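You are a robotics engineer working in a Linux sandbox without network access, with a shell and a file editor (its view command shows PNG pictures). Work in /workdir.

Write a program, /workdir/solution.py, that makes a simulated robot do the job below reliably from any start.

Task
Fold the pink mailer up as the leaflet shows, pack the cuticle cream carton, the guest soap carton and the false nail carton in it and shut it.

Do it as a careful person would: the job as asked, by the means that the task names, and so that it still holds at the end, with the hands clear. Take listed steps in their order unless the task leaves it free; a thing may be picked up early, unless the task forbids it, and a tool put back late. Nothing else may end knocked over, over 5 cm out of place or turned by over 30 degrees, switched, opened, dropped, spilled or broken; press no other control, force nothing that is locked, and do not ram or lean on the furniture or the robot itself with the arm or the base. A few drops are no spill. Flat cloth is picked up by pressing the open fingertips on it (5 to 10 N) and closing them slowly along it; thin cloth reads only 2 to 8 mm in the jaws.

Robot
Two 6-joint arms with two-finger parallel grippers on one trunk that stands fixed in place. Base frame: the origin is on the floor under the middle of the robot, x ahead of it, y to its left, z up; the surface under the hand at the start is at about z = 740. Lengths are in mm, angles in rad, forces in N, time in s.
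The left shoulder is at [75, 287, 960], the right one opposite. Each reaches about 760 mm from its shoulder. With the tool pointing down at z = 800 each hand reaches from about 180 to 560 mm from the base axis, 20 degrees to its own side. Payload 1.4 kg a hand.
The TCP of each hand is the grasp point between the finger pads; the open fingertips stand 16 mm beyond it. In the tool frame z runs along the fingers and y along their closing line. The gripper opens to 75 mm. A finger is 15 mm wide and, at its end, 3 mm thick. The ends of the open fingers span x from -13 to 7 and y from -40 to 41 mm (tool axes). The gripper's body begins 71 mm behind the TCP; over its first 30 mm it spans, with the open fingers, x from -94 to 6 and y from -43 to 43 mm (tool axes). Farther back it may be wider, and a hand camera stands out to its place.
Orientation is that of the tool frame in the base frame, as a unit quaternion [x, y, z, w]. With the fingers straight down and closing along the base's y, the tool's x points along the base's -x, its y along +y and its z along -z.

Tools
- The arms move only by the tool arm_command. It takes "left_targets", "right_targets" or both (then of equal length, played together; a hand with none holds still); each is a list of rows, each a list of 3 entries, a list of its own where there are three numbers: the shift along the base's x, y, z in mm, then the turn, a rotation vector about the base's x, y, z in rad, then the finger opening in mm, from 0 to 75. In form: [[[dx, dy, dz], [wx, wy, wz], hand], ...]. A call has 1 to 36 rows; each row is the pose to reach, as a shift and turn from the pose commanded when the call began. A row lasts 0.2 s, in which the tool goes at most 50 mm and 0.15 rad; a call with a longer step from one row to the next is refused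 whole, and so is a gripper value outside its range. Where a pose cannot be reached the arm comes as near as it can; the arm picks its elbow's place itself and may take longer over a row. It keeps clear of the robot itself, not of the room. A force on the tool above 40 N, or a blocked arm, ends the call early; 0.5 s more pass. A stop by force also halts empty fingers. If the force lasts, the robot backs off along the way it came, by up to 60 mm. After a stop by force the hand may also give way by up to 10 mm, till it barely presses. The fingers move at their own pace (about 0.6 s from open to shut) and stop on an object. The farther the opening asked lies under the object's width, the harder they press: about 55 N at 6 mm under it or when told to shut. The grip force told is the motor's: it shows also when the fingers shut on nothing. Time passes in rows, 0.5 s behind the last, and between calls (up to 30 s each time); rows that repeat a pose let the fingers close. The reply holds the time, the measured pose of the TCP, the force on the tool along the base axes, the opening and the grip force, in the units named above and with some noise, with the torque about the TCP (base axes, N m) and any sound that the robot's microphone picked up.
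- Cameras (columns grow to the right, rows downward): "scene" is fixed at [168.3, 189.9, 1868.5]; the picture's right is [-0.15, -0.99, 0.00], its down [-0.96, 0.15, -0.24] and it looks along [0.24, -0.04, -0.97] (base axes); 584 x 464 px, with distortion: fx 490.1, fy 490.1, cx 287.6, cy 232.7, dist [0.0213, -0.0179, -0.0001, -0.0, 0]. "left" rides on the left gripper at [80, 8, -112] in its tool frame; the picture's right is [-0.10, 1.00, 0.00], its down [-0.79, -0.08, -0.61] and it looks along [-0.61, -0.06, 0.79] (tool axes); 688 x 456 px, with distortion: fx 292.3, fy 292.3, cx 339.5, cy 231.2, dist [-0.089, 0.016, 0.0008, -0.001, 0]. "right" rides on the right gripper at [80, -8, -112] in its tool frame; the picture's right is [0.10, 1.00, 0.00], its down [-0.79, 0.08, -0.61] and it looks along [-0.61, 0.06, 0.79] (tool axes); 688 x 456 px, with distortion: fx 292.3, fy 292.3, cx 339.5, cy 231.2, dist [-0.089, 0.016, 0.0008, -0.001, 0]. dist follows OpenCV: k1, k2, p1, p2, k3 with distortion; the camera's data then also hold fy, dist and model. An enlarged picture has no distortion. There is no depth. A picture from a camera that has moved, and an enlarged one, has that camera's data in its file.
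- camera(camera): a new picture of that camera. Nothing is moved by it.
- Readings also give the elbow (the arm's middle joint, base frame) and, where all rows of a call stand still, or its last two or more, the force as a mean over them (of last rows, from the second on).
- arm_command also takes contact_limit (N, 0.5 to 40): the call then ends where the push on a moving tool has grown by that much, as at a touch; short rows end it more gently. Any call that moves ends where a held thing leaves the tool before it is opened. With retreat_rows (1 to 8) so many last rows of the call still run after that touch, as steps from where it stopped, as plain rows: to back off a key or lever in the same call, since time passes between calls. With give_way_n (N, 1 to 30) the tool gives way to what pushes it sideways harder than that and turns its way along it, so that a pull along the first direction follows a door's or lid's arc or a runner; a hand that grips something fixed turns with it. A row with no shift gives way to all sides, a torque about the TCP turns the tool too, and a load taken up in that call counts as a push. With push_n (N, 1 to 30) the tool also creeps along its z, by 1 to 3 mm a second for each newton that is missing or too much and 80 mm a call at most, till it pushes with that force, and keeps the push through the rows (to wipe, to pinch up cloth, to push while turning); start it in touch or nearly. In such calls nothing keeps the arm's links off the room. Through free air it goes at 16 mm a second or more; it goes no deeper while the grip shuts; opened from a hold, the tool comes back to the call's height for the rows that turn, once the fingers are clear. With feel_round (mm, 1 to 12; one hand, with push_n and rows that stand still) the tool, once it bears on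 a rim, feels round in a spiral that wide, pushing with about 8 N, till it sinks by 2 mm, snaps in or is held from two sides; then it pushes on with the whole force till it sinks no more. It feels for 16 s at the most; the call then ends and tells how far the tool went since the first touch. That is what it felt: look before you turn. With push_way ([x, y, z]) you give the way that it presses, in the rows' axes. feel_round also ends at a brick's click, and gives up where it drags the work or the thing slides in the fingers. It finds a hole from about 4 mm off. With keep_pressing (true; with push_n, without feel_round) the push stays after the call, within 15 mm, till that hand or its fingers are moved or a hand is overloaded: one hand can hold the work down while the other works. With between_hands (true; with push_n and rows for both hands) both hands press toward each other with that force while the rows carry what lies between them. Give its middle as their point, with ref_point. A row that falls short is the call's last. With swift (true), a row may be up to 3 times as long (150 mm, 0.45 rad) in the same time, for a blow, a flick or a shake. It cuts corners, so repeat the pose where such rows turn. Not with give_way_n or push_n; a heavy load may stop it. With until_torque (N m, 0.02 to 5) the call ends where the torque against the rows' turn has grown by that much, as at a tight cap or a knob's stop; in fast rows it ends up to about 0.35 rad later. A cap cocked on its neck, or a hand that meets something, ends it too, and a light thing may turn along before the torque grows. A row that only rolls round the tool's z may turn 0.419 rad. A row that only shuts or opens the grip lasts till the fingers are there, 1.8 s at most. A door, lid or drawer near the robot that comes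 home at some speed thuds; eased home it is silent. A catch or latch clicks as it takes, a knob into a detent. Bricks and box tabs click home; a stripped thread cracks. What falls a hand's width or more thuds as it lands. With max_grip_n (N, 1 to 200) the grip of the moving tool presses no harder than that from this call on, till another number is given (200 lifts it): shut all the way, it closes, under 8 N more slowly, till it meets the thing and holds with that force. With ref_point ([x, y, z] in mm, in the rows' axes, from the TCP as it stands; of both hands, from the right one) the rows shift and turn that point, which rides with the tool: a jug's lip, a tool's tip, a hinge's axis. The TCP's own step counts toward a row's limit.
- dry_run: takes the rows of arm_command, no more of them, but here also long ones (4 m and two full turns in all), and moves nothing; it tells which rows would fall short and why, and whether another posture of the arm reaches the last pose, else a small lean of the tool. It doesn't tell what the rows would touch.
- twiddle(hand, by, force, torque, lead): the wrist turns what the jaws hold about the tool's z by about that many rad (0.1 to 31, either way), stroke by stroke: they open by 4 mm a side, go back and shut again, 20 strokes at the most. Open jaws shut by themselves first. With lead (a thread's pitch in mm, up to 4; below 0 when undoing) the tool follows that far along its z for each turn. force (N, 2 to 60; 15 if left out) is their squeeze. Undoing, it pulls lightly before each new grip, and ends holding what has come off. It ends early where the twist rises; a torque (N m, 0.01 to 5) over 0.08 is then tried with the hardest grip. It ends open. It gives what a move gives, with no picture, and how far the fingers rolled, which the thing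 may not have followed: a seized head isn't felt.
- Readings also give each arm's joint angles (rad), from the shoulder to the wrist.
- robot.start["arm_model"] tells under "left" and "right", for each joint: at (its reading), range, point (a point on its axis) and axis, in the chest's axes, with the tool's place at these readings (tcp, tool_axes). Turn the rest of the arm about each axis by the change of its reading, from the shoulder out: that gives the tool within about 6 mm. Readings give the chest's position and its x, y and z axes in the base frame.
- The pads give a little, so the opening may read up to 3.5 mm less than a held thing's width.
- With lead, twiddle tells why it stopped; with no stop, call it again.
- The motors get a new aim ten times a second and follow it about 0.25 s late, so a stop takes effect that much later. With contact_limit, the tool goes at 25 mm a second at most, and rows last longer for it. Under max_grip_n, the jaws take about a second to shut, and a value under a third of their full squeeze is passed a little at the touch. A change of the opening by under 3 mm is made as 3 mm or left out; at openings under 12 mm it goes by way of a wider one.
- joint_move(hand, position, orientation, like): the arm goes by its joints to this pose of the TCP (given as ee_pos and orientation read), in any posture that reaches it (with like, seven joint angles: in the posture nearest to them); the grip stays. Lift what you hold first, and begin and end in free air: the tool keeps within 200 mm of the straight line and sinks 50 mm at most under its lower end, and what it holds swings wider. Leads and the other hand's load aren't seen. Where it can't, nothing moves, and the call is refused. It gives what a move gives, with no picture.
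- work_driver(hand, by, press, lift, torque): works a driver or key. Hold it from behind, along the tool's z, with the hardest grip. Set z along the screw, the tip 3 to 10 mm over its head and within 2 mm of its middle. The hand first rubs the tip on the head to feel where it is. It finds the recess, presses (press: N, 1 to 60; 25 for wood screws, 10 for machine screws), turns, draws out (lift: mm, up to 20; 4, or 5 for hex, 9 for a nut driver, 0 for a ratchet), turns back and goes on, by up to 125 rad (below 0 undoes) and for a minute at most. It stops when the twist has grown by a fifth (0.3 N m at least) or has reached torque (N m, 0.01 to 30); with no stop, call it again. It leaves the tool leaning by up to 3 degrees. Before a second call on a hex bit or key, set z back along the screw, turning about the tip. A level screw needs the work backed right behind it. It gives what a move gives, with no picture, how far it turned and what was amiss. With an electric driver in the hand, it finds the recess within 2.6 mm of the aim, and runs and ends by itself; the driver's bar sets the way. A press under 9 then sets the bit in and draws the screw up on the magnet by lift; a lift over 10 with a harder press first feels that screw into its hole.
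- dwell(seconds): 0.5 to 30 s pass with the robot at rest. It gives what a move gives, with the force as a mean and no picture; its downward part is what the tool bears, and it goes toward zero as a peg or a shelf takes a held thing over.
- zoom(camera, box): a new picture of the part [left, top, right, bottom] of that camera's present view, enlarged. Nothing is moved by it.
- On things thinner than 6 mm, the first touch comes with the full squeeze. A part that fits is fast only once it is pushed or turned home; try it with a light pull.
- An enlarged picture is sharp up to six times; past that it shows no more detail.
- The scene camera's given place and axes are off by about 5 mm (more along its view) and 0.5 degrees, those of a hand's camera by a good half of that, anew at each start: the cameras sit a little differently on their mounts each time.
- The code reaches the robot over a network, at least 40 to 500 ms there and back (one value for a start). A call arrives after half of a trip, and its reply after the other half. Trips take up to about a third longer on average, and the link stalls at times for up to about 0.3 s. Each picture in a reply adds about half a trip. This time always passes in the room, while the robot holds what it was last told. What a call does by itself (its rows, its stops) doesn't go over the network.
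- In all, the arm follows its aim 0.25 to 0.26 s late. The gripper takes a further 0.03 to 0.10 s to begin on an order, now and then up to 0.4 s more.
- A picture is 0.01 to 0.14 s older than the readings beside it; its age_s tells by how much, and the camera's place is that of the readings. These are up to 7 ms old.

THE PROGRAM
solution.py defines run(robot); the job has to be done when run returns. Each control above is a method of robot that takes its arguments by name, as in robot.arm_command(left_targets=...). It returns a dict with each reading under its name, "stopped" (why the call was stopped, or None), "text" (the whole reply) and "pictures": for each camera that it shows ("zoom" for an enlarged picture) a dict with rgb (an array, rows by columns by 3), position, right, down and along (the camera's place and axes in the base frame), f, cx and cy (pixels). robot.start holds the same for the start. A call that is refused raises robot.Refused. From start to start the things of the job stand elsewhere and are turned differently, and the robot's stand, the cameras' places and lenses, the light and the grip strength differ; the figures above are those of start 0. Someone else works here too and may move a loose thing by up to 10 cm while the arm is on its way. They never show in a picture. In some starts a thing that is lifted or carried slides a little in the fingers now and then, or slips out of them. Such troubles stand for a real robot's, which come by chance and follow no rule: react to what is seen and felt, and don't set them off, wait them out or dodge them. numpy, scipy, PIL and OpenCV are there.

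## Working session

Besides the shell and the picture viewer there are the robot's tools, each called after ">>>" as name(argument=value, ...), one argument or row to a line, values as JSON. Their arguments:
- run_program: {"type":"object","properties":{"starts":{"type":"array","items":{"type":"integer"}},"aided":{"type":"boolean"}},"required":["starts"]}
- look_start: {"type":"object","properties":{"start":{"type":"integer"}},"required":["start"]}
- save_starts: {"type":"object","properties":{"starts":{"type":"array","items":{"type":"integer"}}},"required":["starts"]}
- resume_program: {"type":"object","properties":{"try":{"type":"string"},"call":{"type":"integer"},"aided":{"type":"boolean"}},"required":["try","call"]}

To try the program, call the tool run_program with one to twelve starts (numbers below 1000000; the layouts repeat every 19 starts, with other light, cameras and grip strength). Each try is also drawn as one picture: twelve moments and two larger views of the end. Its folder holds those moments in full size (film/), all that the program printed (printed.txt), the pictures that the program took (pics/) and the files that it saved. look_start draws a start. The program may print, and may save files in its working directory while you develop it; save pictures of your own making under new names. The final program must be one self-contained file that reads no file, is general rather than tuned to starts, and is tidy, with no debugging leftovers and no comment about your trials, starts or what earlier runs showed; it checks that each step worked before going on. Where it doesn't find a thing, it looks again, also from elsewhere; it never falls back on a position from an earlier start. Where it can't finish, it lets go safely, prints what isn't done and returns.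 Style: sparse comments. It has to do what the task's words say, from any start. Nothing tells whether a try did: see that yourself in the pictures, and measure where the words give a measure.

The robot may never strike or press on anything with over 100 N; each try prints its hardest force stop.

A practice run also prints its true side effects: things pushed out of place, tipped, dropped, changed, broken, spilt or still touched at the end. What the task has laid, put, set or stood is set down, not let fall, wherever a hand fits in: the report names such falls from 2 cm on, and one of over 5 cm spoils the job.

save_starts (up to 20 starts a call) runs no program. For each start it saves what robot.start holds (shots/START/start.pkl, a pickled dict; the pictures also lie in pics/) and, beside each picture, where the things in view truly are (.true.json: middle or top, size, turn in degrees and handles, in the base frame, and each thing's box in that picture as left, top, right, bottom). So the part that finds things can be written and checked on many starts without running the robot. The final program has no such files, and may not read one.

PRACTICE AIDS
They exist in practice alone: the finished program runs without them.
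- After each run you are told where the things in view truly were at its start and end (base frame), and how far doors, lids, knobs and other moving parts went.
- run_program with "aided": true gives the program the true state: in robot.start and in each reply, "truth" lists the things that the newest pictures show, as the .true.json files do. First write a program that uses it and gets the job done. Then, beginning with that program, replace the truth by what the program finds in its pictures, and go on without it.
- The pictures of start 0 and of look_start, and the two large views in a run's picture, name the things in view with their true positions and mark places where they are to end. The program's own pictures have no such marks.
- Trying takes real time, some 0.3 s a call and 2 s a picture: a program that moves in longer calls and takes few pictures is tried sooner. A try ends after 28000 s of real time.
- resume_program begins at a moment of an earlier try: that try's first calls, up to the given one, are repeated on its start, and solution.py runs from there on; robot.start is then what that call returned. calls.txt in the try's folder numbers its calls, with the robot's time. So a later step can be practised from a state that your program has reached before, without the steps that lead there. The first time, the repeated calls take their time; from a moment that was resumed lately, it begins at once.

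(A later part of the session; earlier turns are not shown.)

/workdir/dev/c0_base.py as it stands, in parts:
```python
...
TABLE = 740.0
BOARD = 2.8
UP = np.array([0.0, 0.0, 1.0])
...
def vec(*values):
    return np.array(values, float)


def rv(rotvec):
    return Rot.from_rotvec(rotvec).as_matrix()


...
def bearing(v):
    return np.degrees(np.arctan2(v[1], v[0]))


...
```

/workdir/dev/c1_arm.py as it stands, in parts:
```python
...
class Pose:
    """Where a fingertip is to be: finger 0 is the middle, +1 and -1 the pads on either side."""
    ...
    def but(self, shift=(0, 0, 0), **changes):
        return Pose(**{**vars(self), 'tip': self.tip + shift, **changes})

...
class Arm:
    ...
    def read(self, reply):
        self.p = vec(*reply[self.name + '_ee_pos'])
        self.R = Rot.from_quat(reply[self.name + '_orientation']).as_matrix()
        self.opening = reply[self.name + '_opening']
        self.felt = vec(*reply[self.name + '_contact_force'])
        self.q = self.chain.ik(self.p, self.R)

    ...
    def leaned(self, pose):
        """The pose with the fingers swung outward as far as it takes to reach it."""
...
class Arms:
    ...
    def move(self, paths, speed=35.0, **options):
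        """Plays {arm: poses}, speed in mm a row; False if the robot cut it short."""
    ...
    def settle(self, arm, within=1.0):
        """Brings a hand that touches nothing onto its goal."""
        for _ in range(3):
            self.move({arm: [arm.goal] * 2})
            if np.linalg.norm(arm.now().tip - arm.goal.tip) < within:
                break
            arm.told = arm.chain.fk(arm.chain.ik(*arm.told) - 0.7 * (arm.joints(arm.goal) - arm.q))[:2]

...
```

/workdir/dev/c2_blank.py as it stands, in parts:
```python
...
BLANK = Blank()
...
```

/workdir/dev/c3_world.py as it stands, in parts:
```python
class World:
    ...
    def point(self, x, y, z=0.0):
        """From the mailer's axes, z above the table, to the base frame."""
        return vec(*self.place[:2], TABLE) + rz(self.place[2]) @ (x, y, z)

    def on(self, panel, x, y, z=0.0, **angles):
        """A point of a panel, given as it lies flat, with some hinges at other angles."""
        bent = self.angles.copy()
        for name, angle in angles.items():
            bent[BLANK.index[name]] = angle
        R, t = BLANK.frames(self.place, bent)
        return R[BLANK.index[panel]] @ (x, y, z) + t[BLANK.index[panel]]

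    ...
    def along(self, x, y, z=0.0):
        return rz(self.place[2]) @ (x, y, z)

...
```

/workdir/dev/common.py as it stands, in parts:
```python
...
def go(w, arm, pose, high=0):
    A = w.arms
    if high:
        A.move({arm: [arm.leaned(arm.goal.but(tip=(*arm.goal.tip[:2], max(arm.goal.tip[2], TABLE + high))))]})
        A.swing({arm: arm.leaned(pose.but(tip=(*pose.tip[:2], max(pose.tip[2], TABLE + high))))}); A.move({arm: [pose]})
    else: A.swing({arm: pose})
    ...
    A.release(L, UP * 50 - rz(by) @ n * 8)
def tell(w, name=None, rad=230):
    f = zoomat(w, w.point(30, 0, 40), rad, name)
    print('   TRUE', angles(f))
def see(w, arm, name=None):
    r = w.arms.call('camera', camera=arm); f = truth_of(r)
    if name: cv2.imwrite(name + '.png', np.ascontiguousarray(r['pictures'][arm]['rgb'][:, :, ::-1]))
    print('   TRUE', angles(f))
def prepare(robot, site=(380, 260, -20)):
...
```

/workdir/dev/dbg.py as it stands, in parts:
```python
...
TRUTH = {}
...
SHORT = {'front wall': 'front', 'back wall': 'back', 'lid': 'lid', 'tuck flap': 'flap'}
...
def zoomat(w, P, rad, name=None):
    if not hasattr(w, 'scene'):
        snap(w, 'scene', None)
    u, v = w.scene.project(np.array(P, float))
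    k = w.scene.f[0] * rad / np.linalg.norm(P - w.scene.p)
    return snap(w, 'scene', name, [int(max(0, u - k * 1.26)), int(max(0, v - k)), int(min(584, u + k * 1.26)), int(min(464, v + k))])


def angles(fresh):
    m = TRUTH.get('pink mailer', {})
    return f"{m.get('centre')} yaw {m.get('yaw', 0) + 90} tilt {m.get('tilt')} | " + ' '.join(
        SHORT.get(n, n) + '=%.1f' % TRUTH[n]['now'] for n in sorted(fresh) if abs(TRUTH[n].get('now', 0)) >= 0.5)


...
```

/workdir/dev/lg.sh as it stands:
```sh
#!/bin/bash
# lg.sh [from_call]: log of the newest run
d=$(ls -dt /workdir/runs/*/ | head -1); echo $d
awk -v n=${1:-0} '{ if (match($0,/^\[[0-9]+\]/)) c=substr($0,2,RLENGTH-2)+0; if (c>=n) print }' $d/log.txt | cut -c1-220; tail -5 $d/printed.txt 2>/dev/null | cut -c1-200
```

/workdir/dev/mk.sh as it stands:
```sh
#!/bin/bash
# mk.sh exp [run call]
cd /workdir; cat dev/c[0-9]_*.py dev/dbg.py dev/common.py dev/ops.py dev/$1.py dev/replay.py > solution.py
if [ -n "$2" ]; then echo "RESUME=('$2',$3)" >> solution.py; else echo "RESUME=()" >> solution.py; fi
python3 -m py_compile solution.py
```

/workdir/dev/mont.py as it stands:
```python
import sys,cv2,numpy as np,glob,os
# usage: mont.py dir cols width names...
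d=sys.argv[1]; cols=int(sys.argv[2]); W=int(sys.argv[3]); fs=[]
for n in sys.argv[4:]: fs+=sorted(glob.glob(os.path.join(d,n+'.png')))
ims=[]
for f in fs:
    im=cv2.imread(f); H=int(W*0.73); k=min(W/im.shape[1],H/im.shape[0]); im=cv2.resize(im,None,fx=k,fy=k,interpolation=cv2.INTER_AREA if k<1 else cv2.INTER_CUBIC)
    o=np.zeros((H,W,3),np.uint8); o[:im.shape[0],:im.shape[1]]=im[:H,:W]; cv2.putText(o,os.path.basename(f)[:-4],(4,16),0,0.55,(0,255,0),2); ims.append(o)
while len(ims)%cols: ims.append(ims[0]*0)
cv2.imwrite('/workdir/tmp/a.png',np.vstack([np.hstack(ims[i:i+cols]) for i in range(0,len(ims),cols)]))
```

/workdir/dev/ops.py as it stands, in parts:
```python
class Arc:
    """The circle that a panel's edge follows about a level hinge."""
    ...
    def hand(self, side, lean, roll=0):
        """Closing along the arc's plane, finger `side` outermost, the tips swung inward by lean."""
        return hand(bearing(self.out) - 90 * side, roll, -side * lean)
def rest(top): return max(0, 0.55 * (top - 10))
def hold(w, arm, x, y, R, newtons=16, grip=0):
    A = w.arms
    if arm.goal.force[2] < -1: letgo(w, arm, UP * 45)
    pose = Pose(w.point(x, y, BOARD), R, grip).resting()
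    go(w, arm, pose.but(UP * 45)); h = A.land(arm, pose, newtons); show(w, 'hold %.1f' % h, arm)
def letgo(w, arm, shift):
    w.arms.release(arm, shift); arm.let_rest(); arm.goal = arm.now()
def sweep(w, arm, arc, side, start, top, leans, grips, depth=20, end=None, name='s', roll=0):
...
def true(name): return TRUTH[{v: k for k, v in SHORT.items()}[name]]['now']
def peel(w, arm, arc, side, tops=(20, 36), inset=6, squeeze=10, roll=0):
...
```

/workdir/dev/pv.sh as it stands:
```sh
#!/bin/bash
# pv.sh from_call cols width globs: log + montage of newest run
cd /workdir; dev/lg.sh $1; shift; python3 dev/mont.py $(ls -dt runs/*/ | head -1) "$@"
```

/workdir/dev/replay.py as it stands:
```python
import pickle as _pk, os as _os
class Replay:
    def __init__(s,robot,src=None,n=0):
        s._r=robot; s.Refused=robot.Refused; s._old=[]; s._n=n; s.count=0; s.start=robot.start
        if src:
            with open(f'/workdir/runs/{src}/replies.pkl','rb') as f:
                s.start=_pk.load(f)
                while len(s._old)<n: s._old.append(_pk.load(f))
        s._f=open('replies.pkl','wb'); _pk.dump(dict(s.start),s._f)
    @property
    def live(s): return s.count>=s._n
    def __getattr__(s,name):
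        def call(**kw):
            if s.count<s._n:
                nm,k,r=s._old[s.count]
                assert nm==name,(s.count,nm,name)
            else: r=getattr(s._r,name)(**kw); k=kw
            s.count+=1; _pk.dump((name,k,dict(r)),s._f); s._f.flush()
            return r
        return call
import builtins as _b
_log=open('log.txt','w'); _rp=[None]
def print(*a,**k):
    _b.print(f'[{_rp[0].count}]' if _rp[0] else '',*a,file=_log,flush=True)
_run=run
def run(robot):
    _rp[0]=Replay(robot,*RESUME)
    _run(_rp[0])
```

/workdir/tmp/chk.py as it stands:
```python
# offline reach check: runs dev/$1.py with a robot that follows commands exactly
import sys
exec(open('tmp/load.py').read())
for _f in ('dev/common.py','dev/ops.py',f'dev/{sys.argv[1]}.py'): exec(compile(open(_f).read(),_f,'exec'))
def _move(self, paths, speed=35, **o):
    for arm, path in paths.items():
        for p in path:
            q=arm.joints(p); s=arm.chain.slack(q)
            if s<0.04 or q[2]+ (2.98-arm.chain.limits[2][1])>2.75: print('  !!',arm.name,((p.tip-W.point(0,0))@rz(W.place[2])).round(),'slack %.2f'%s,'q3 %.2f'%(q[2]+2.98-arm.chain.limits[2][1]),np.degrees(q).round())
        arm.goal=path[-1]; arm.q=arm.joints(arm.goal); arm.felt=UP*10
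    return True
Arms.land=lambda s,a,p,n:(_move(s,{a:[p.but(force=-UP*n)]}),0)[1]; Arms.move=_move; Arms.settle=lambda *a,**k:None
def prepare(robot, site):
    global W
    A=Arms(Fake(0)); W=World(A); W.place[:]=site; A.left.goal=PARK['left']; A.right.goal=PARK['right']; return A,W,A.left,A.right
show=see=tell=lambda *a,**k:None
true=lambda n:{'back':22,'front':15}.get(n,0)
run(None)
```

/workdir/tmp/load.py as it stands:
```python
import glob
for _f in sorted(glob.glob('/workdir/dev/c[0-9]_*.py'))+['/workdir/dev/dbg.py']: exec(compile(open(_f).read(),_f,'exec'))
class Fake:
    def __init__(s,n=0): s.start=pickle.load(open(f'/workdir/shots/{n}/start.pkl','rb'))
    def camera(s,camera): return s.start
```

View /workdir/tmp/a.png

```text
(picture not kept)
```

```bash
cd /workdir
cat >> dev/ops.py <<'EOF'
def poke(w, arm, wall, s, R, lean=80, top=140):
    A = w.arms
    ear = wall[0] + 'ear' + 'LR'[s < 0]; x = 61 if wall == 'back' else -61
    def pose(e, share):
        at = lambda z: w.on(ear, x, s * 124, z, **{wall: lean, ear: e})
        return Pose(at(-7.5), R, 0, 0, (at(1) - at(0)) * 2.7 * share)
    p0 = pose(-14, 0); out = w.along(0, s * 30, 0)
    go(w, arm, p0.but(out + UP * 50)); A.move({arm: [p0.but(out), p0]}, 15); A.settle(arm)
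    for a0, a1 in ((-14, 50), (50, top)):
        A.move({arm: [pose(e, np.clip(e / 14, 0, 1)) for e in np.linspace(a0, a1, 10)]}, 8); show(w, ear, arm); see(w, arm.name, f'{ear}{a1:03}')
    A.move({arm: [pose(e, np.clip((e - 75) / 65, 0, 1)) for e in np.linspace(top, 65, 6)] + [pose(65, 0).but(out)]}, 15); tell(w, ear + 'z', 150)
def curl(w, s, outer, fold):
    """Point on the inner wall's outside and the push that holds it there."""
    n = 'LR'[s < 0]; k = {'outer' + n: outer, 'top' + n: fold * 0.5, 'inner' + n: fold * 0.5}
    return lambda y, z=0: w.on('inner' + n, -18, s * y, z, **k)
def roll(w, arm, s, plan, name='r'):
    A = w.arms
    poses = []
    for outer, fold, y, z, lean, grip, f in plan:
        at = curl(w, s, outer, fold)
        poses.append(Pose(at(y, z), w.hand(0, 25, -s * lean), grip, -s, w.along(0, -s * f[0], f[1])))
    return poses
EOF
cat > dev/e19.py <<'EOF'
def run(robot):
    A, w, L, R = prepare(robot, (345, 260, -15))
    go(w, R, R.leaned(Pose(w.point(60, -200, 120), w.hand(80, 30), 0)))
    peel(w, L, Arc(w, (-51.5, -45), (-1, 0), 62.1, 350), 1)
    print('peeled')
    hold(w, R, 88, -55, w.hand(85, 38, 0), 18)
    sweep(w, L, Arc(w, (51.5, -45), (-1, 0), 162, 380), 1, 6, 62, ((0, 60), (3, 10)), ((20, 50), (75, 25)), 11, 7, 'a')
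    print('beta')
    hold(w, R, 0, -185, w.hand(90, 40, 0), 24, 75)
    w.place[:] = 348, 262, -16
    sweep(w, L, Arc(w, (-51.5, -55), (-1, 0), 62.1, 300), 1, 16, 146, ((20, 90, 170), (3, 12, 20)), ((30, 70), (75, 28)), 11, None, 'd')
    print('front')
    go(w, L, L.leaned(Pose(w.point(0, 60, 150), w.hand(60), 75)))
    sweep(w, L, Arc(w, (51.5, 93), (1, 0), 150, 280), -1, 8, 144, ((30, 90, 170), (0, 5, 5)), ((40, 80), (75, 30)), 14, None, 'b')
    print('back')
    go(w, L, L.leaned(Pose(w.point(60, 200, 200), w.hand(90), 0)))
    A.move({R: [R.goal.but(force=(0, 0, 0))]}); letgo(w, R, UP * 100); A.move({R: [R.goal.but(grip=0)] * 3})
    hold(w, R, 0, -50, w.hand(90, 40, 0), 24); tell(w)
    print('held')
    poke(w, L, 'front', 1, w.hand(90, -27))
    poke(w, L, 'back', 1, w.hand(90, -27))
    print('ears')
    A.move({L: [L.goal.but(w.along(0, 40, 60))]})
    peel(w, L, Arc(w, (-20, 153), (0, 1), 65.4, 200), 1, (20, 30), 2, 9, 22); tell(w, 'z')
EOF
sed -i "s/^def tell(w, name=None, rad=230):/def tell(w, name=None, rad=230):/" dev/common.py; python3 tmp/chk.py e19
```

```text
land 0
peeled
beta
front
back
held
ears
land 0
```

```bash
cd /workdir; dev/mk.sh e19 036_start0 169
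```

```text
(no output)
```

>>> resume_program(
  try="036_start0",
  call=169,
  aided=true,
)

```text
start 0: the program ran to its end; ended at 409 s after 90 calls; force stops 0; side effects: gift is still touched; picture: runs/038_start0/film.png
truly, at the start (base frame, mm): pink mailer middle [381.0, 204.0, 741.0], turned -89.0 degrees; cuticle cream carton middle [433.0, -132.0, 753.0], turned 134.0 degrees; pink mailer top [385.0, 204.0, 743.0], turned -89.0 degrees; guest soap carton middle [389.0, -173.0, 752.0], turned 134.0 degrees; false nail carton middle [344.0, -216.0, 752.0], turned 134.0 degrees; gift tray middle [389.0, -173.0, 746.0], turned 134.0 degrees; pink mailer right front ear middle [301.0, 95.0, 741.0], turned to -0.0 degrees (shut 90.0, open 0.0); pink mailer right inner wall middle [384.0, 15.0, 741.0], turned to -0.0 degrees (shut 90.0, open 0.0); pink mailer front wall middle [299.0, 202.0, 741.0], turned to 0.0 degrees (shut 90.0, open 0.0); pink mailer right outer wall middle [383.0, 84.0, 741.0], turned to -0.0 degrees (shut 90.0, open 0.0); pink mailer right wall top middle [383.0, 49.0, 741.0], turned to -0.0 degrees (shut 90.0, open 0.0); pink mailer right back ear middle [464.0, 97.0, 741.0], turned to 0.0 degrees (shut 90.0, open 0.0); pink mailer left front ear middle [298.0, 310.0, 741.0], turned to -0.0 degrees (shut 90.0, open 0.0); pink mailer back wall middle [464.0, 205.0, 741.0], turned to -0.0 degrees (shut 90.0, open 0.0); pink mailer left outer wall middle [379.0, 324.0, 741.0], turned to -0.0 degrees (shut 90.0, open 0.0); pink mailer left wall top middle [379.0, 358.0, 741.0], turned to -0.0 degrees (shut 90.0, open 0.0)
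truly, at the end (base frame, mm): pink mailer middle [356.0, 262.0, 741.0], turned -108.0 degrees; cuticle cream carton middle [433.0, -132.0, 753.0], turned 134.0 degrees; pink mailer top [359.0, 261.0, 743.0], turned -108.0 degrees; guest soap carton middle [389.0, -173.0, 752.0], turned 134.0 degrees; false nail carton middle [344.0, -216.0, 752.0], turned 134.0 degrees; pink mailer right outer wall middle [318.0, 148.0, 742.0], turned to 0.0 degrees (shut 90.0, open 0.0); pink mailer left inner wall middle [414.0, 441.0, 745.0], turned to 7.4 degrees (shut 90.0, open 0.0); pink mailer right front ear middle [263.0, 179.0, 770.0], turned to -1.1 degrees (shut 90.0, open 0.0); pink mailer left wall top middle [403.0, 409.0, 742.0], turned to -1.6 degrees (shut 90.0, open 0.0); pink mailer front wall middle [296.0, 281.0, 771.0], turned to 70.2 degrees (shut 90.0, open 0.0); pink mailer right wall top middle [308.0, 115.0, 742.0], turned to -0.2 degrees (shut 90.0, open 0.0); pink mailer right back ear middle [399.0, 135.0, 747.0], turned to 0.2 degrees (shut 90.0, open 0.0); pink mailer back wall middle [434.0, 236.0, 747.0], turned to 9.9 degrees (shut 90.0, open 0.0); pink mailer left outer wall middle [393.0, 376.0, 742.0], turned to 0.2 degrees (shut 90.0, open 0.0); pink mailer left front ear middle [344.0, 358.0, 777.0], turned to 81.1 degrees (shut 90.0, open 0.0); pink mailer right inner wall middle [297.0, 82.0, 742.0], turned to 0.2 degrees (shut 90.0, open 0.0)
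truly, parts that move: pink mailer right front ear turns from 90 (shut) to 0 (open) degrees: -0 at the start, -8.2 to 0.1 on the way, -1.1 at the end; pink mailer right inner wall turns from 90 (shut) to 0 (open) degrees: -0 at the start, -0 to 2 on the way, 0.2 at the end; pink mailer front wall turns from 90 (shut) to 0 (open) degrees: 0 at the start, 0 to 141.2 on the way, 70.2 at the end; pink mailer right outer wall turns from 90 (shut) to 0 (open) degrees: -0 at the start, -3.2 to -0 on the way, 0 at the end; pink mailer right wall top turns from 90 (shut) to 0 (open) degrees: -0 at the start, -0.2 to 1.4 on the way, -0.2 at the end; pink mailer right back ear turns from 90 (shut) to 0 (open) degrees: 0 at the start, 0 to 0.2 on the way, 0.2 at the end; pink mailer left front ear turns from 90 (shut) to 0 (open) degrees: -0 at the start, -8.2 to 154.4 on the way, 81.1 at the end; pink mailer back wall turns from 90 (shut) to 0 (open) degrees: -0 at the start, -0 to 16.5 on the way, 9.9 at the end
```

```bash
cd /workdir; dev/pv.sh 170 4 340 'd3' 'b3' 'b4' '?ear*' 'peel*' z
```

```text
/workdir/runs/038_start0/
[176]    TRUE [348.0, 262.0, 742.0] yaw -16.0 tilt 0 | back=16.0 front=19.6
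[177] swept l tip [-55.1 -54.   53. ] err [5.7 1.  1.4] F [-3.2  0.7  1.9] g 39.5
[178]    TRUE [354.0, 260.0, 746.0] yaw -18.0 tilt 0 | back=16.5 front=78.5 innerR=1.9 outerR=-3.1 topR=1.4
[179] swept l tip [ -8.2 -54.6  32.7] err [1.8 0.4 1.6] F [-4.7  2.5 16.7] g 28.1
[180]    TRUE [354.0, 260.0, 741.0] yaw -18.0 tilt 0 | back=16.5 front=140.5 fearL=-5.6 fearR=-5.6
[181]    TRUE [354.0, 260.0, 741.0] yaw -18.0 tilt 0 | back=16.5 front=141.2 fearL=-8.2 fearR=-8.2
[184]    TRUE [354.0, 260.0, 742.0] yaw -18.0 tilt 0 | back=16.5 front=75.4 fearL=-1.1 fearR=-1.1
[184] front
[192]    TRUE [354.0, 260.0, 742.0] yaw -18.0 tilt 0 | back=3.6 wingL=-1.3 lid=-3.1 fearR=-1.1
[193] swept l tip [ 83.4  91.7 134.7] err [-4.9 -1.3  2. ] F [ 4.9  1.5 -0.6] g 42.2
[194]    TRUE [354.0, 260.0, 741.0] yaw -18.0 tilt 0 | back=8.9 fearL=-1.1 wingL=-1.3 fearR=-1.1
[195] swept l tip [-62.4  90.7  83.2] err [-4.7 -2.3  0.7] F [ 2.7  1.2 -0.5] g 30.0
[196]    TRUE [354.0, 260.0, 741.0] yaw -18.0 tilt 0 | front=75.4 fearL=-1.1 fearR=-1.1
[197]    TRUE [354.0, 260.0, 741.0] yaw -18.0 tilt 0 | front=75.4 fearL=-1.1 fearR=-1.1
[200]    TRUE [354.0, 260.0, 741.0] yaw -18.0 tilt 0 | back=8.9 wingL=-1.3 lid=-2.2 fearR=-1.1
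[200] back
[216] hold -0.4 r tip [ -3.3 -50.3   1.5] err [-2.8 -4.3 -4.8] F [-0.1 -2.5 24. ] g 0.0
[217]    TRUE [355.0, 262.0, 741.0] yaw -18.0 tilt 0 | back=9.8 front=75.4 fearL=-1.1 lid=-1.9 fearR=-1.1
[217] held
[223] fearL l tip [-24.6 115.9  15.3] err [3.9 0.1 0.1] F [-0.9  1.4  0.4] g 0.0
[224]    TRUE [355.0, 262.0, 741.0] yaw -18.0 tilt 0 | back=9.8 front=78.6 fearL=45.3 fearR=-1.1
[225] fearL l tip [-28.5  56.7  16.3] err [-5.7 -3.2  0.2] F [ 1.9  3.8 -1.5] g 0.0
[226]    TRUE [355.0, 262.0, 741.0] yaw -18.0 tilt 0 | back=9.8 front=70.2 fearL=154.4 fearR=-1.1
[228]    TRUE [355.0, 262.0, 741.0] yaw -18.0 tilt 0 | back=9.8 front=70.2 fearL=81.2 fearR=-1.1
[234] bearL l tip [ 23.3 110.2  17.5] err [-5.1 -5.6  2.4] F [ 1.6  0.8 -1.3] g 0.0
[235]    TRUE [355.0, 262.0, 741.0] yaw -18.0 tilt 0 | back=9.9 front=70.2 bearL=-0.8 fearL=81.1 fearR=-1.1
[236] bearL l tip [31.8 55.6 18.8] err [ 9.  -4.4  2.7] F [ 0.7  0.2 -1.2] g 0.0
[237]    TRUE [355.0, 262.0, 741.0] yaw -18.0 tilt 0 | back=9.9 front=70.2 bearL=-0.8 fearL=81.1 fearR=-1.1
[239]    TRUE [355.0, 262.0, 741.0] yaw -18.0 tilt 0 | back=9.9 front=70.2 bearL=-0.8 fearL=81.1 fearR=-1.1
[239] ears
[248] land 1.0889672456989956
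[248] landed l tip [-20.5 153.6   5.1] err [-1.6  1.6 -1.1] F [ 0.8 -3.2 11. ] g 74.5
[249] shut l tip [-19.4 156.3   4.5] err [-0.6  4.4 -1.7] F [-1.6  0.7 11.5] g 66.1
[250] peeled l tip [-19.8 153.1   1.8] err [-0.9  1.2 -5.1] F [-4.  -1.3 28.2] g 65.4
[251]    TRUE [355.0, 262.0, 742.0] yaw -18.0 tilt 0 | back=9.9 front=70.2 fearL=81.1 innerL=11.0 topL=9.6 fearR=-1.1
[253] shut l tip [-19.1 156.7   4.1] err [-0.2  4.8 -2. ] F [-2.5  0.3 16.3] g 63.5
[254] peeled l tip [-18.6 156.6   3.6] err [ 0.3  4.7 -3.6] F [ 0.5  3.8 11. ] g 57.4
[255]    TRUE [355.0, 262.0, 741.0] yaw -18.0 tilt 0 | back=9.9 front=70.2 fearL=81.1 innerL=27.4 topL=3.3 fearR=-1.1
[258]    TRUE [356.0, 262.0, 741.0] yaw -18.0 tilt 0 | back=9.9 front=70.2 fearL=81.1 innerL=7.4 topL=-1.6 fearR=-1.1
[259]    TRUE [356.0, 262.0, 741.0] yaw -18.0 tilt 0 | back=9.9 front=70.2 fearL=81.1 innerL=7.4 topL=-1.6 fearR=-1.1
```

View /workdir/tmp/a.png

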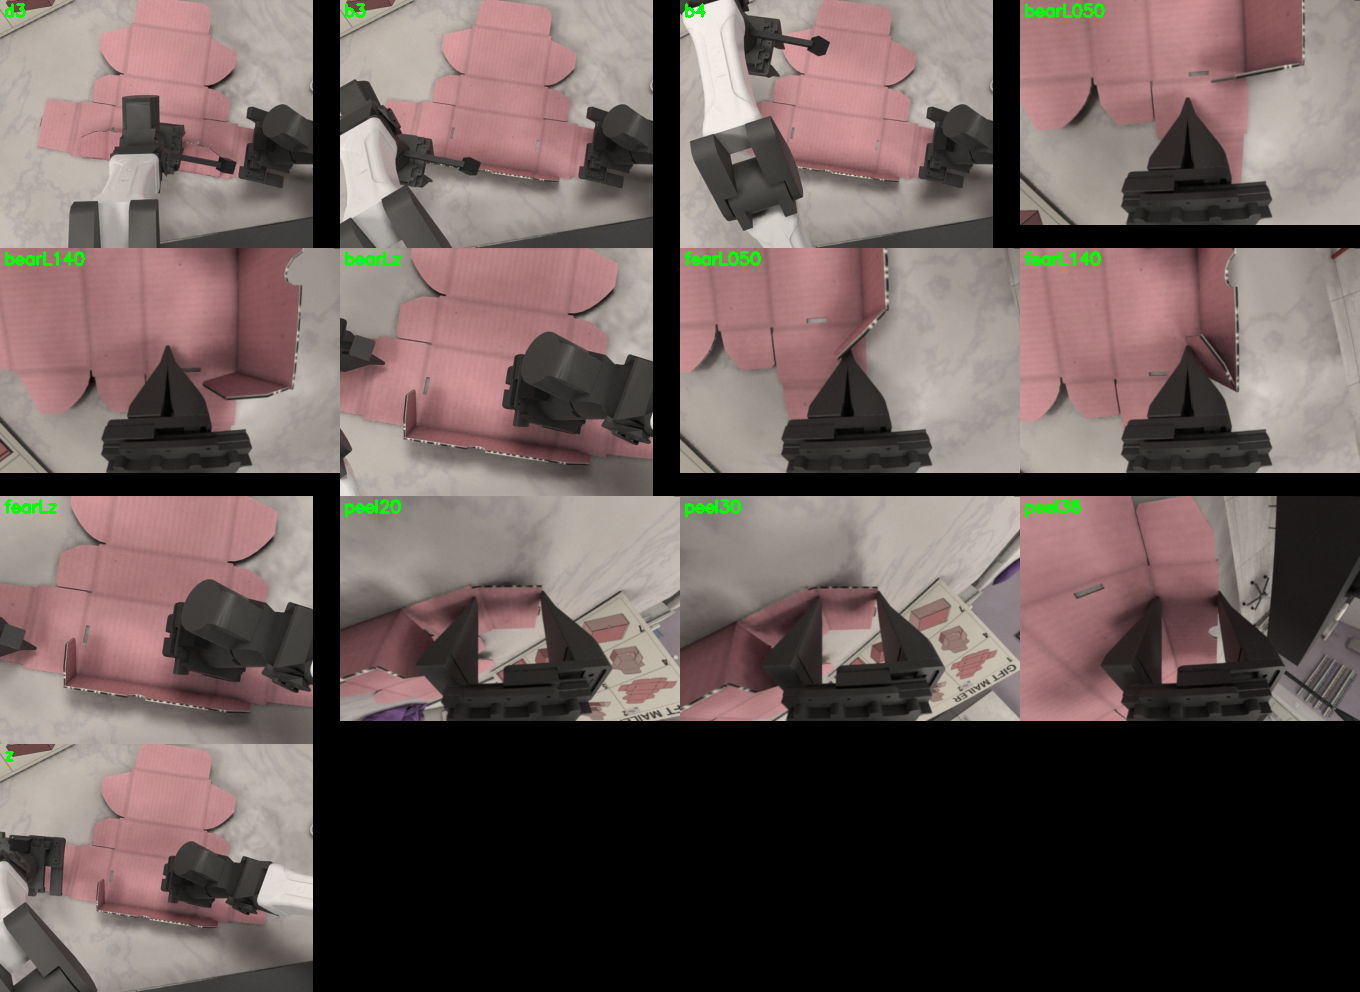

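```bash
cd /workdir
python3 - <<'EOF'
s=open('dev/ops.py').read()
s=s.replace("        return hand(bearing(self.out) - 90 * side, roll, -side * lean)","        return rv(np.cross(UP, self.out) * np.radians(lean)) @ hand(bearing(self.out) - 90 * side, roll)")
s=s[:s.index('def curl')]
s+='''def sync(w, name=None):
    f = zoomat(w, w.point(30, 0, 40), 230, name); print('   SYNC', angles(f))
    m = TRUTH['pink mailer']; w.place[:] = *m['centre'][:2], m['yaw'] + 90
    for n in f:
        if n in SHORT: w.angles[BLANK.index[SHORT[n]]] = TRUTH[n]['now']
def roll(w, arm, s, start, x=-18, ahead=22, depth=9):
    A = w.arms
    def way(a): return vec(np.cos(np.radians(a)), np.sin(np.radians(a)))
    def pose(outer, fold, lean, grip, mo, mf, net=None):
        a = outer + fold; hinge = vec(88.3, BOARD / 2)
        top = hinge + 63.1 * way(outer); inner = top + 6.6 * way(outer + fold * np.interp(fold, (20, 100), (0.1, 0.5))); edge = inner + 60.4 * way(a)
        along = max(a, 111 - lean); tip = edge - depth * way(along) - way(along + 90) * np.interp(a, (120, 180), (4.4, 1.4))
        lever = np.array([edge - hinge, edge - inner]) if a < along else np.array([tip - hinge, tip - inner])
        f = np.linalg.solve(lever[:, ::-1] * (-1, 1), (mo, mf)) if net is None else net
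        if grip is None: grip = 90.5 - tip[0]
        R = rv(w.along(-s, 0) * np.radians(lean)) @ w.hand(0, ahead)
        return Pose(w.point(x, s * tip[0], tip[1]), R, grip, -s, w.along(0, s * f[0], f[1]))
    p0 = pose(0, start, 30, 0, 0, 0).but(w.along(0, s * 7)); p0.tip[2] = max(p0.tip[2], TABLE + 3)
    go(w, arm, p0.but(UP * 40 + w.along(0, s * 15))); A.move({arm: [p0]}, 15); A.settle(arm)
    parts = [[pose(0, start, 30, 0, 0, 0, (-3, 0))] * 3 + [pose(7 * min(1, (f - start) / 20), f, 30, 0, 100, 180, (-4.5, 0.7)) for f in np.linspace(start, 45, 6)[1:]] + [pose(7, f, 30, 0, 100, 180) for f in (55, 65, 75)],
             [pose(7, 85, 30, 40, 120, 180), pose(15, 90, 30, 75, 180, 180)] + [pose(o, 90, np.interp(o, (50, 92), (30, 10)), 75, 170, 150) for o in np.linspace(25, 92, 8)],
             [pose(92, 100, 5, 75, 170, 170), pose(92, 110, 0, 68, 170, 170)] + [pose(90, f, -2, None, 0, 0, (0, -3.6 * np.cos(np.radians(f - 90)))) for f in (120, 130, 140, 150)],
             [pose(90, f, -2, None, 0, 0, (0, -3.6 * np.cos(np.radians(f - 90)))) for f in (160, 170, 180)]]
    for i, part in enumerate(parts):
        A.move({arm: part}, 7, max_grip_n=30); show(w, 'roll', arm); print([l for l in A.reply['text'].split('\\n') if 'ound' in l or 'click' in l]); see(w, arm.name, 'r%d' % i); tell(w, 'q%d' % i, 150)
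    A.move({arm: [arm.goal.but(squeeze=10)] * 5}); show(w, 'pinch', arm); print([l for l in A.reply['text'].split('\\n') if 'ound' in l or 'click' in l]); see(w, arm.name, 'r4')
    mid = arm.goal.but(tip=arm.goal.tcp + arm.goal.R @ (0, 0, 18), finger=0)
    A.move({arm: [mid.but(grip=35, squeeze=0)] * 4}); see(w, arm.name, 'r5')
    letgo(w, arm, -arm.goal.R[:, 2] * 90); see(w, arm.name, 'r6'); tell(w, 'q6', 150)
'''
open('dev/ops.py','w').write(s)
EOF
cat > dev/e20.py <<'EOF'
def run(robot):
    A, w, L, R = prepare(robot, (345, 260, -15))
    go(w, R, R.leaned(Pose(w.point(60, -200, 120), w.hand(80, 30), 0)))
    peel(w, L, Arc(w, (-51.5, -45), (-1, 0), 62.1, 350), 1)
    hold(w, R, 88, -55, w.hand(85, 38, 0), 18)
    sweep(w, L, Arc(w, (51.5, -45), (-1, 0), 162, 380), 1, 6, 62, ((0, 60), (3, 10)), ((20, 50), (75, 25)), 11, 7, 'a')
    hold(w, R, 0, -185, w.hand(90, 40, 0), 24, 75)
    w.place[:] = 348, 262, -16
    sweep(w, L, Arc(w, (-51.5, -55), (-1, 0), 62.1, 300), 1, 16, 146, ((20, 90, 170), (3, 12, 20)), ((30, 70), (75, 28)), 11, None, 'd')
    print('front'); sync(w)
    go(w, L, L.leaned(Pose(w.point(0, 60, 150), w.hand(60), 75)))
    sweep(w, L, Arc(w, (51.5, 93), (1, 0), 150, 280), -1, true('back'), 144, ((30, 90, 170), (0, 5, 5)), ((40, 80), (75, 30)), 16, None, 'b')
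    print('back')
    go(w, L, L.leaned(Pose(w.point(60, 200, 200), w.hand(90), 0)))
    A.move({R: [R.goal.but(force=(0, 0, 0))]}); letgo(w, R, UP * 100); A.move({R: [R.goal.but(grip=0)] * 3}); sync(w)
    hold(w, R, 0, -50, w.hand(90, 40, 0), 24); sync(w)
    print('held')
    poke(w, L, 'front', 1, w.hand(90, -27), 78, 132)
    poke(w, L, 'back', 1, w.hand(90, -27), 76, 132)
    print('ears')
    A.move({L: [L.goal.but(w.along(0, 40, 60))]}); sync(w)
    peel(w, L, Arc(w, (-20, 153), (0, 1), 65.4, 200), 1, (22, 31, 31), 4, 7, 22); sync(w, 'z')
    print('side peeled')
    roll(w, L, 1, w.angles[BLANK.index['innerL']] + w.angles[BLANK.index['topL']])
EOF
sed -i 's/^show=see=tell=/sync=show=see=tell=/; s/^run(None)/Arms.reply={"text":""}\nrun(None)/' tmp/chk.py; python3 tmp/chk.py e20;  dev/mk.sh e20 038_start0 184
```

```text
land 0
front
back
held
ears
land 0
side peeledTraceback (most recent call last):
  File "/workdir/tmp/chk.py", line 19, in <module>
    run(None)
    ~~~^^^^^^
  File "dev/e20.py", line 24, in run
    roll(w, L, 1, w.angles[BLANK.index['innerL']] + w.angles[BLANK.index['topL']])
    ~~~~^^^^^^^^^^^^^^^^^^^^^^^^^^^^^^^^^^^^^^^^^^^^^^^^^^^^^^^^^^^^^^^^^^^^^^^^^^
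  File "dev/ops.py", line 81, in roll
    p0 = pose(0, start, 30, 0, 0, 0).but(w.along(0, s * 7)); p0.tip[2] = max(p0.tip[2], TABLE + 3)
         ~~~~^^^^^^^^^^^^^^^^^^^^^^^
  File "dev/ops.py", line 77, in pose
    f = np.linalg.solve(lever[:, ::-1] * (-1, 1), (mo, mf)) if net is None else net
        ~~~~~~~~~~~~~~~^^^^^^^^^^^^^^^^^^^^^^^^^^^^^^^^^^^^
    r = gufunc(a, b, signature=signature)
    raise LinAlgError("Singular matrix")
numpy.linalg.LinAlgError: Singular matrix
```

>>> resume_program(
  try="038_start0",
  call=184,
  aided=true,
)

```text
start 0: the program crashed; ended at 348 s after 36 calls; force stops 0; side effects: gift is still touched; picture: runs/039_start0/film.png
truly, at the start (base frame, mm): pink mailer middle [381.0, 204.0, 741.0], turned -89.0 degrees; cuticle cream carton middle [433.0, -132.0, 753.0], turned 134.0 degrees; pink mailer top [385.0, 204.0, 743.0], turned -89.0 degrees; guest soap carton middle [389.0, -173.0, 752.0], turned 134.0 degrees; false nail carton middle [344.0, -216.0, 752.0], turned 134.0 degrees; gift tray middle [389.0, -173.0, 746.0], turned 134.0 degrees; pink mailer right front ear middle [301.0, 95.0, 741.0], turned to -0.0 degrees (shut 90.0, open 0.0); pink mailer right inner wall middle [384.0, 15.0, 741.0], turned to -0.0 degrees (shut 90.0, open 0.0); pink mailer front wall middle [299.0, 202.0, 741.0], turned to 0.0 degrees (shut 90.0, open 0.0); pink mailer right outer wall middle [383.0, 84.0, 741.0], turned to -0.0 degrees (shut 90.0, open 0.0); pink mailer right wall top middle [383.0, 49.0, 741.0], turned to -0.0 degrees (shut 90.0, open 0.0); pink mailer right back ear middle [464.0, 97.0, 741.0], turned to 0.0 degrees (shut 90.0, open 0.0); pink mailer left front ear middle [298.0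, 310.0, 741.0], turned to -0.0 degrees (shut 90.0, open 0.0); pink mailer back wall middle [464.0, 205.0, 741.0], turned to -0.0 degrees (shut 90.0, open 0.0); pink mailer left outer wall middle [379.0, 324.0, 741.0], turned to -0.0 degrees (shut 90.0, open 0.0); pink mailer left wall top middle [379.0, 358.0, 741.0], turned to -0.0 degrees (shut 90.0, open 0.0)
truly, at the end (base frame, mm): pink mailer middle [356.0, 262.0, 741.0], turned -108.0 degrees; cuticle cream carton middle [433.0, -132.0, 753.0], turned 134.0 degrees; pink mailer top [360.0, 261.0, 743.0], turned -108.0 degrees; guest soap carton middle [389.0, -173.0, 752.0], turned 134.0 degrees; false nail carton middle [344.0, -216.0, 752.0], turned 134.0 degrees; pink mailer right outer wall middle [319.0, 148.0, 742.0], turned to 0.0 degrees (shut 90.0, open 0.0); pink mailer right front ear middle [266.0, 178.0, 770.0], turned to -1.1 degrees (shut 90.0, open 0.0); pink mailer right back ear middle [399.0, 135.0, 750.0], turned to 0.2 degrees (shut 90.0, open 0.0); pink mailer front wall middle [299.0, 281.0, 772.0], turned to 75.4 degrees (shut 90.0, open 0.0); pink mailer right wall top middle [308.0, 115.0, 742.0], turned to -0.2 degrees (shut 90.0, open 0.0); pink mailer back wall middle [434.0, 237.0, 750.0], turned to 16.1 degrees (shut 90.0, open 0.0); pink mailer right inner wall middle [298.0, 83.0, 742.0], turned to 0.2 degrees (shut 90.0, open 0.0); pink mailer right lid wing middle [477.0, 118.0, 772.0], turned to 0.1 degrees (shut 90.0, open 0.0); pink mailer lid middle [508.0, 213.0, 772.0], turned to -1.5 degrees (shut 90.0, open 0.0); pink mailer left front ear middle [332.0, 383.0, 770.0], turned to -1.1 degrees (shut 90.0, open 0.0); pink mailer left outer wall middle [393.0, 376.0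, 742.0], turned to 0.0 degrees (shut 90.0, open 0.0)
truly, parts that move: pink mailer right front ear turns from 90 (shut) to 0 (open) degrees: -0 at the start, -8.2 to 0.1 on the way, -1.1 at the end; pink mailer right inner wall turns from 90 (shut) to 0 (open) degrees: -0 at the start, -0 to 2 on the way, 0.2 at the end; pink mailer front wall turns from 90 (shut) to 0 (open) degrees: 0 at the start, 0 to 141.2 on the way, 75.4 at the end; pink mailer right outer wall turns from 90 (shut) to 0 (open) degrees: -0 at the start, -3.2 to -0 on the way, 0 at the end; pink mailer right wall top turns from 90 (shut) to 0 (open) degrees: -0 at the start, -0.2 to 1.4 on the way, -0.2 at the end; pink mailer right back ear turns from 90 (shut) to 0 (open) degrees: 0 at the start, 0 to 0.2 on the way, 0.2 at the end; pink mailer left front ear turns from 90 (shut) to 0 (open) degrees: -0 at the start, -8.2 to 0.1 on the way, -1.1 at the end; pink mailer back wall turns from 90 (shut) to 0 (open) degrees: -0 at the start, -0 to 16.5 on the way, 16.1 at the end
Traceback (most recent call last):
  File "solution.py", line 900, in run
    _run(_rp[0])
    ~~~~^^^^^^^^
  File "solution.py", line 864, in run
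    hold(w, R, 0, -50, w.hand(90, 40, 0), 24); sync(w)
    ~~~~^^^^^^^^^^^^^^^^^^^^^^^^^^^^^^^^^^^^^
  File "solution.py", line 775, in hold
    go(w, arm, pose.but(UP * 45)); h = A.land(arm, pose, newtons); show(w, 'hold %.1f' % h, arm)
                                       ~~~~~~^^^^^^^^^^^^^^^^^^^^
  File "solution.py", line 311, in land
    raise Failed(f'the {arm.name} hand finds nothing to press on')
<run_path>.Failed: the right hand finds nothing to press on
```

```bash
cd /workdir; dev/pv.sh 185 4 340 'bearLz' 'r?' 'q?' | sed 's/TRUE \[[^]]*\] yaw/T/; s/fearR=-1.1//'
```

```text
/workdir/runs/039_start0/
[185]    SYNC [354.0, 260.0, 742.0] yaw -18.0 tilt 0 | back=16.5 front=75.4 fearL=-1.1 
[193]    T -18.0 tilt 0 | back=10.8 lid=-2.7 
[194] swept l tip [ 73.1  93.1 135. ] err [-4.   0.1  2. ] F [ 5.4  2.2 -0.6] g 42.2
[195]    T -18.0 tilt 0 | back=15.3 fearL=-1.1 
[196] swept l tip [-59.9  89.9  80.6] err [-3.8 -3.1 -0.6] F [ 2.7  1.  -0.4] g 30.0
[197]    T -18.0 tilt 0 | front=75.4 fearL=-1.1 
[198]    T -18.0 tilt 0 | front=75.4 fearL=-1.1 
[201]    T -18.0 tilt 0 | back=15.3 lid=-2.2 
[201] back
[206]    SYNC [356.0, 259.0, 755.0] yaw -18.0 tilt 15 | front=75.4 fearL=-1.1 
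    go(w, arm, pose.but(UP * 45)); h = A.land(arm, pose, newtons); show(w, 'hold %.1f' % h, arm)
                                       ~~~~~~^^^^^^^^^^^^^^^^^^^^
  File "solution.py", line 311, in land
    raise Failed(f'the {arm.name} hand finds nothing to press on')
<run_path>.Failed: the right hand finds nothing to press onTraceback (most recent call last):
  File "/workdir/dev/mont.py", line 10, in <module>
    cv2.imwrite('/workdir/tmp/a.png',np.vstack([np.hstack(ims[i:i+cols]) for i in range(0,len(ims),cols)]))
                                     ~~~~~~~~~^^^^^^^^^^^^^^^^^^^^^^^^^^^^^^^^^^^^^^^^^^^^^^^^^^^^^^^^^^^^
    return _nx.concatenate(arrs, 0, dtype=dtype, casting=casting)
           ~~~~~~~~~~~~~~~^^^^^^^^^^^^^^^^^^^^^^^^^^^^^^^^^^^^^^^
ValueError: need at least one array to concatenate
```

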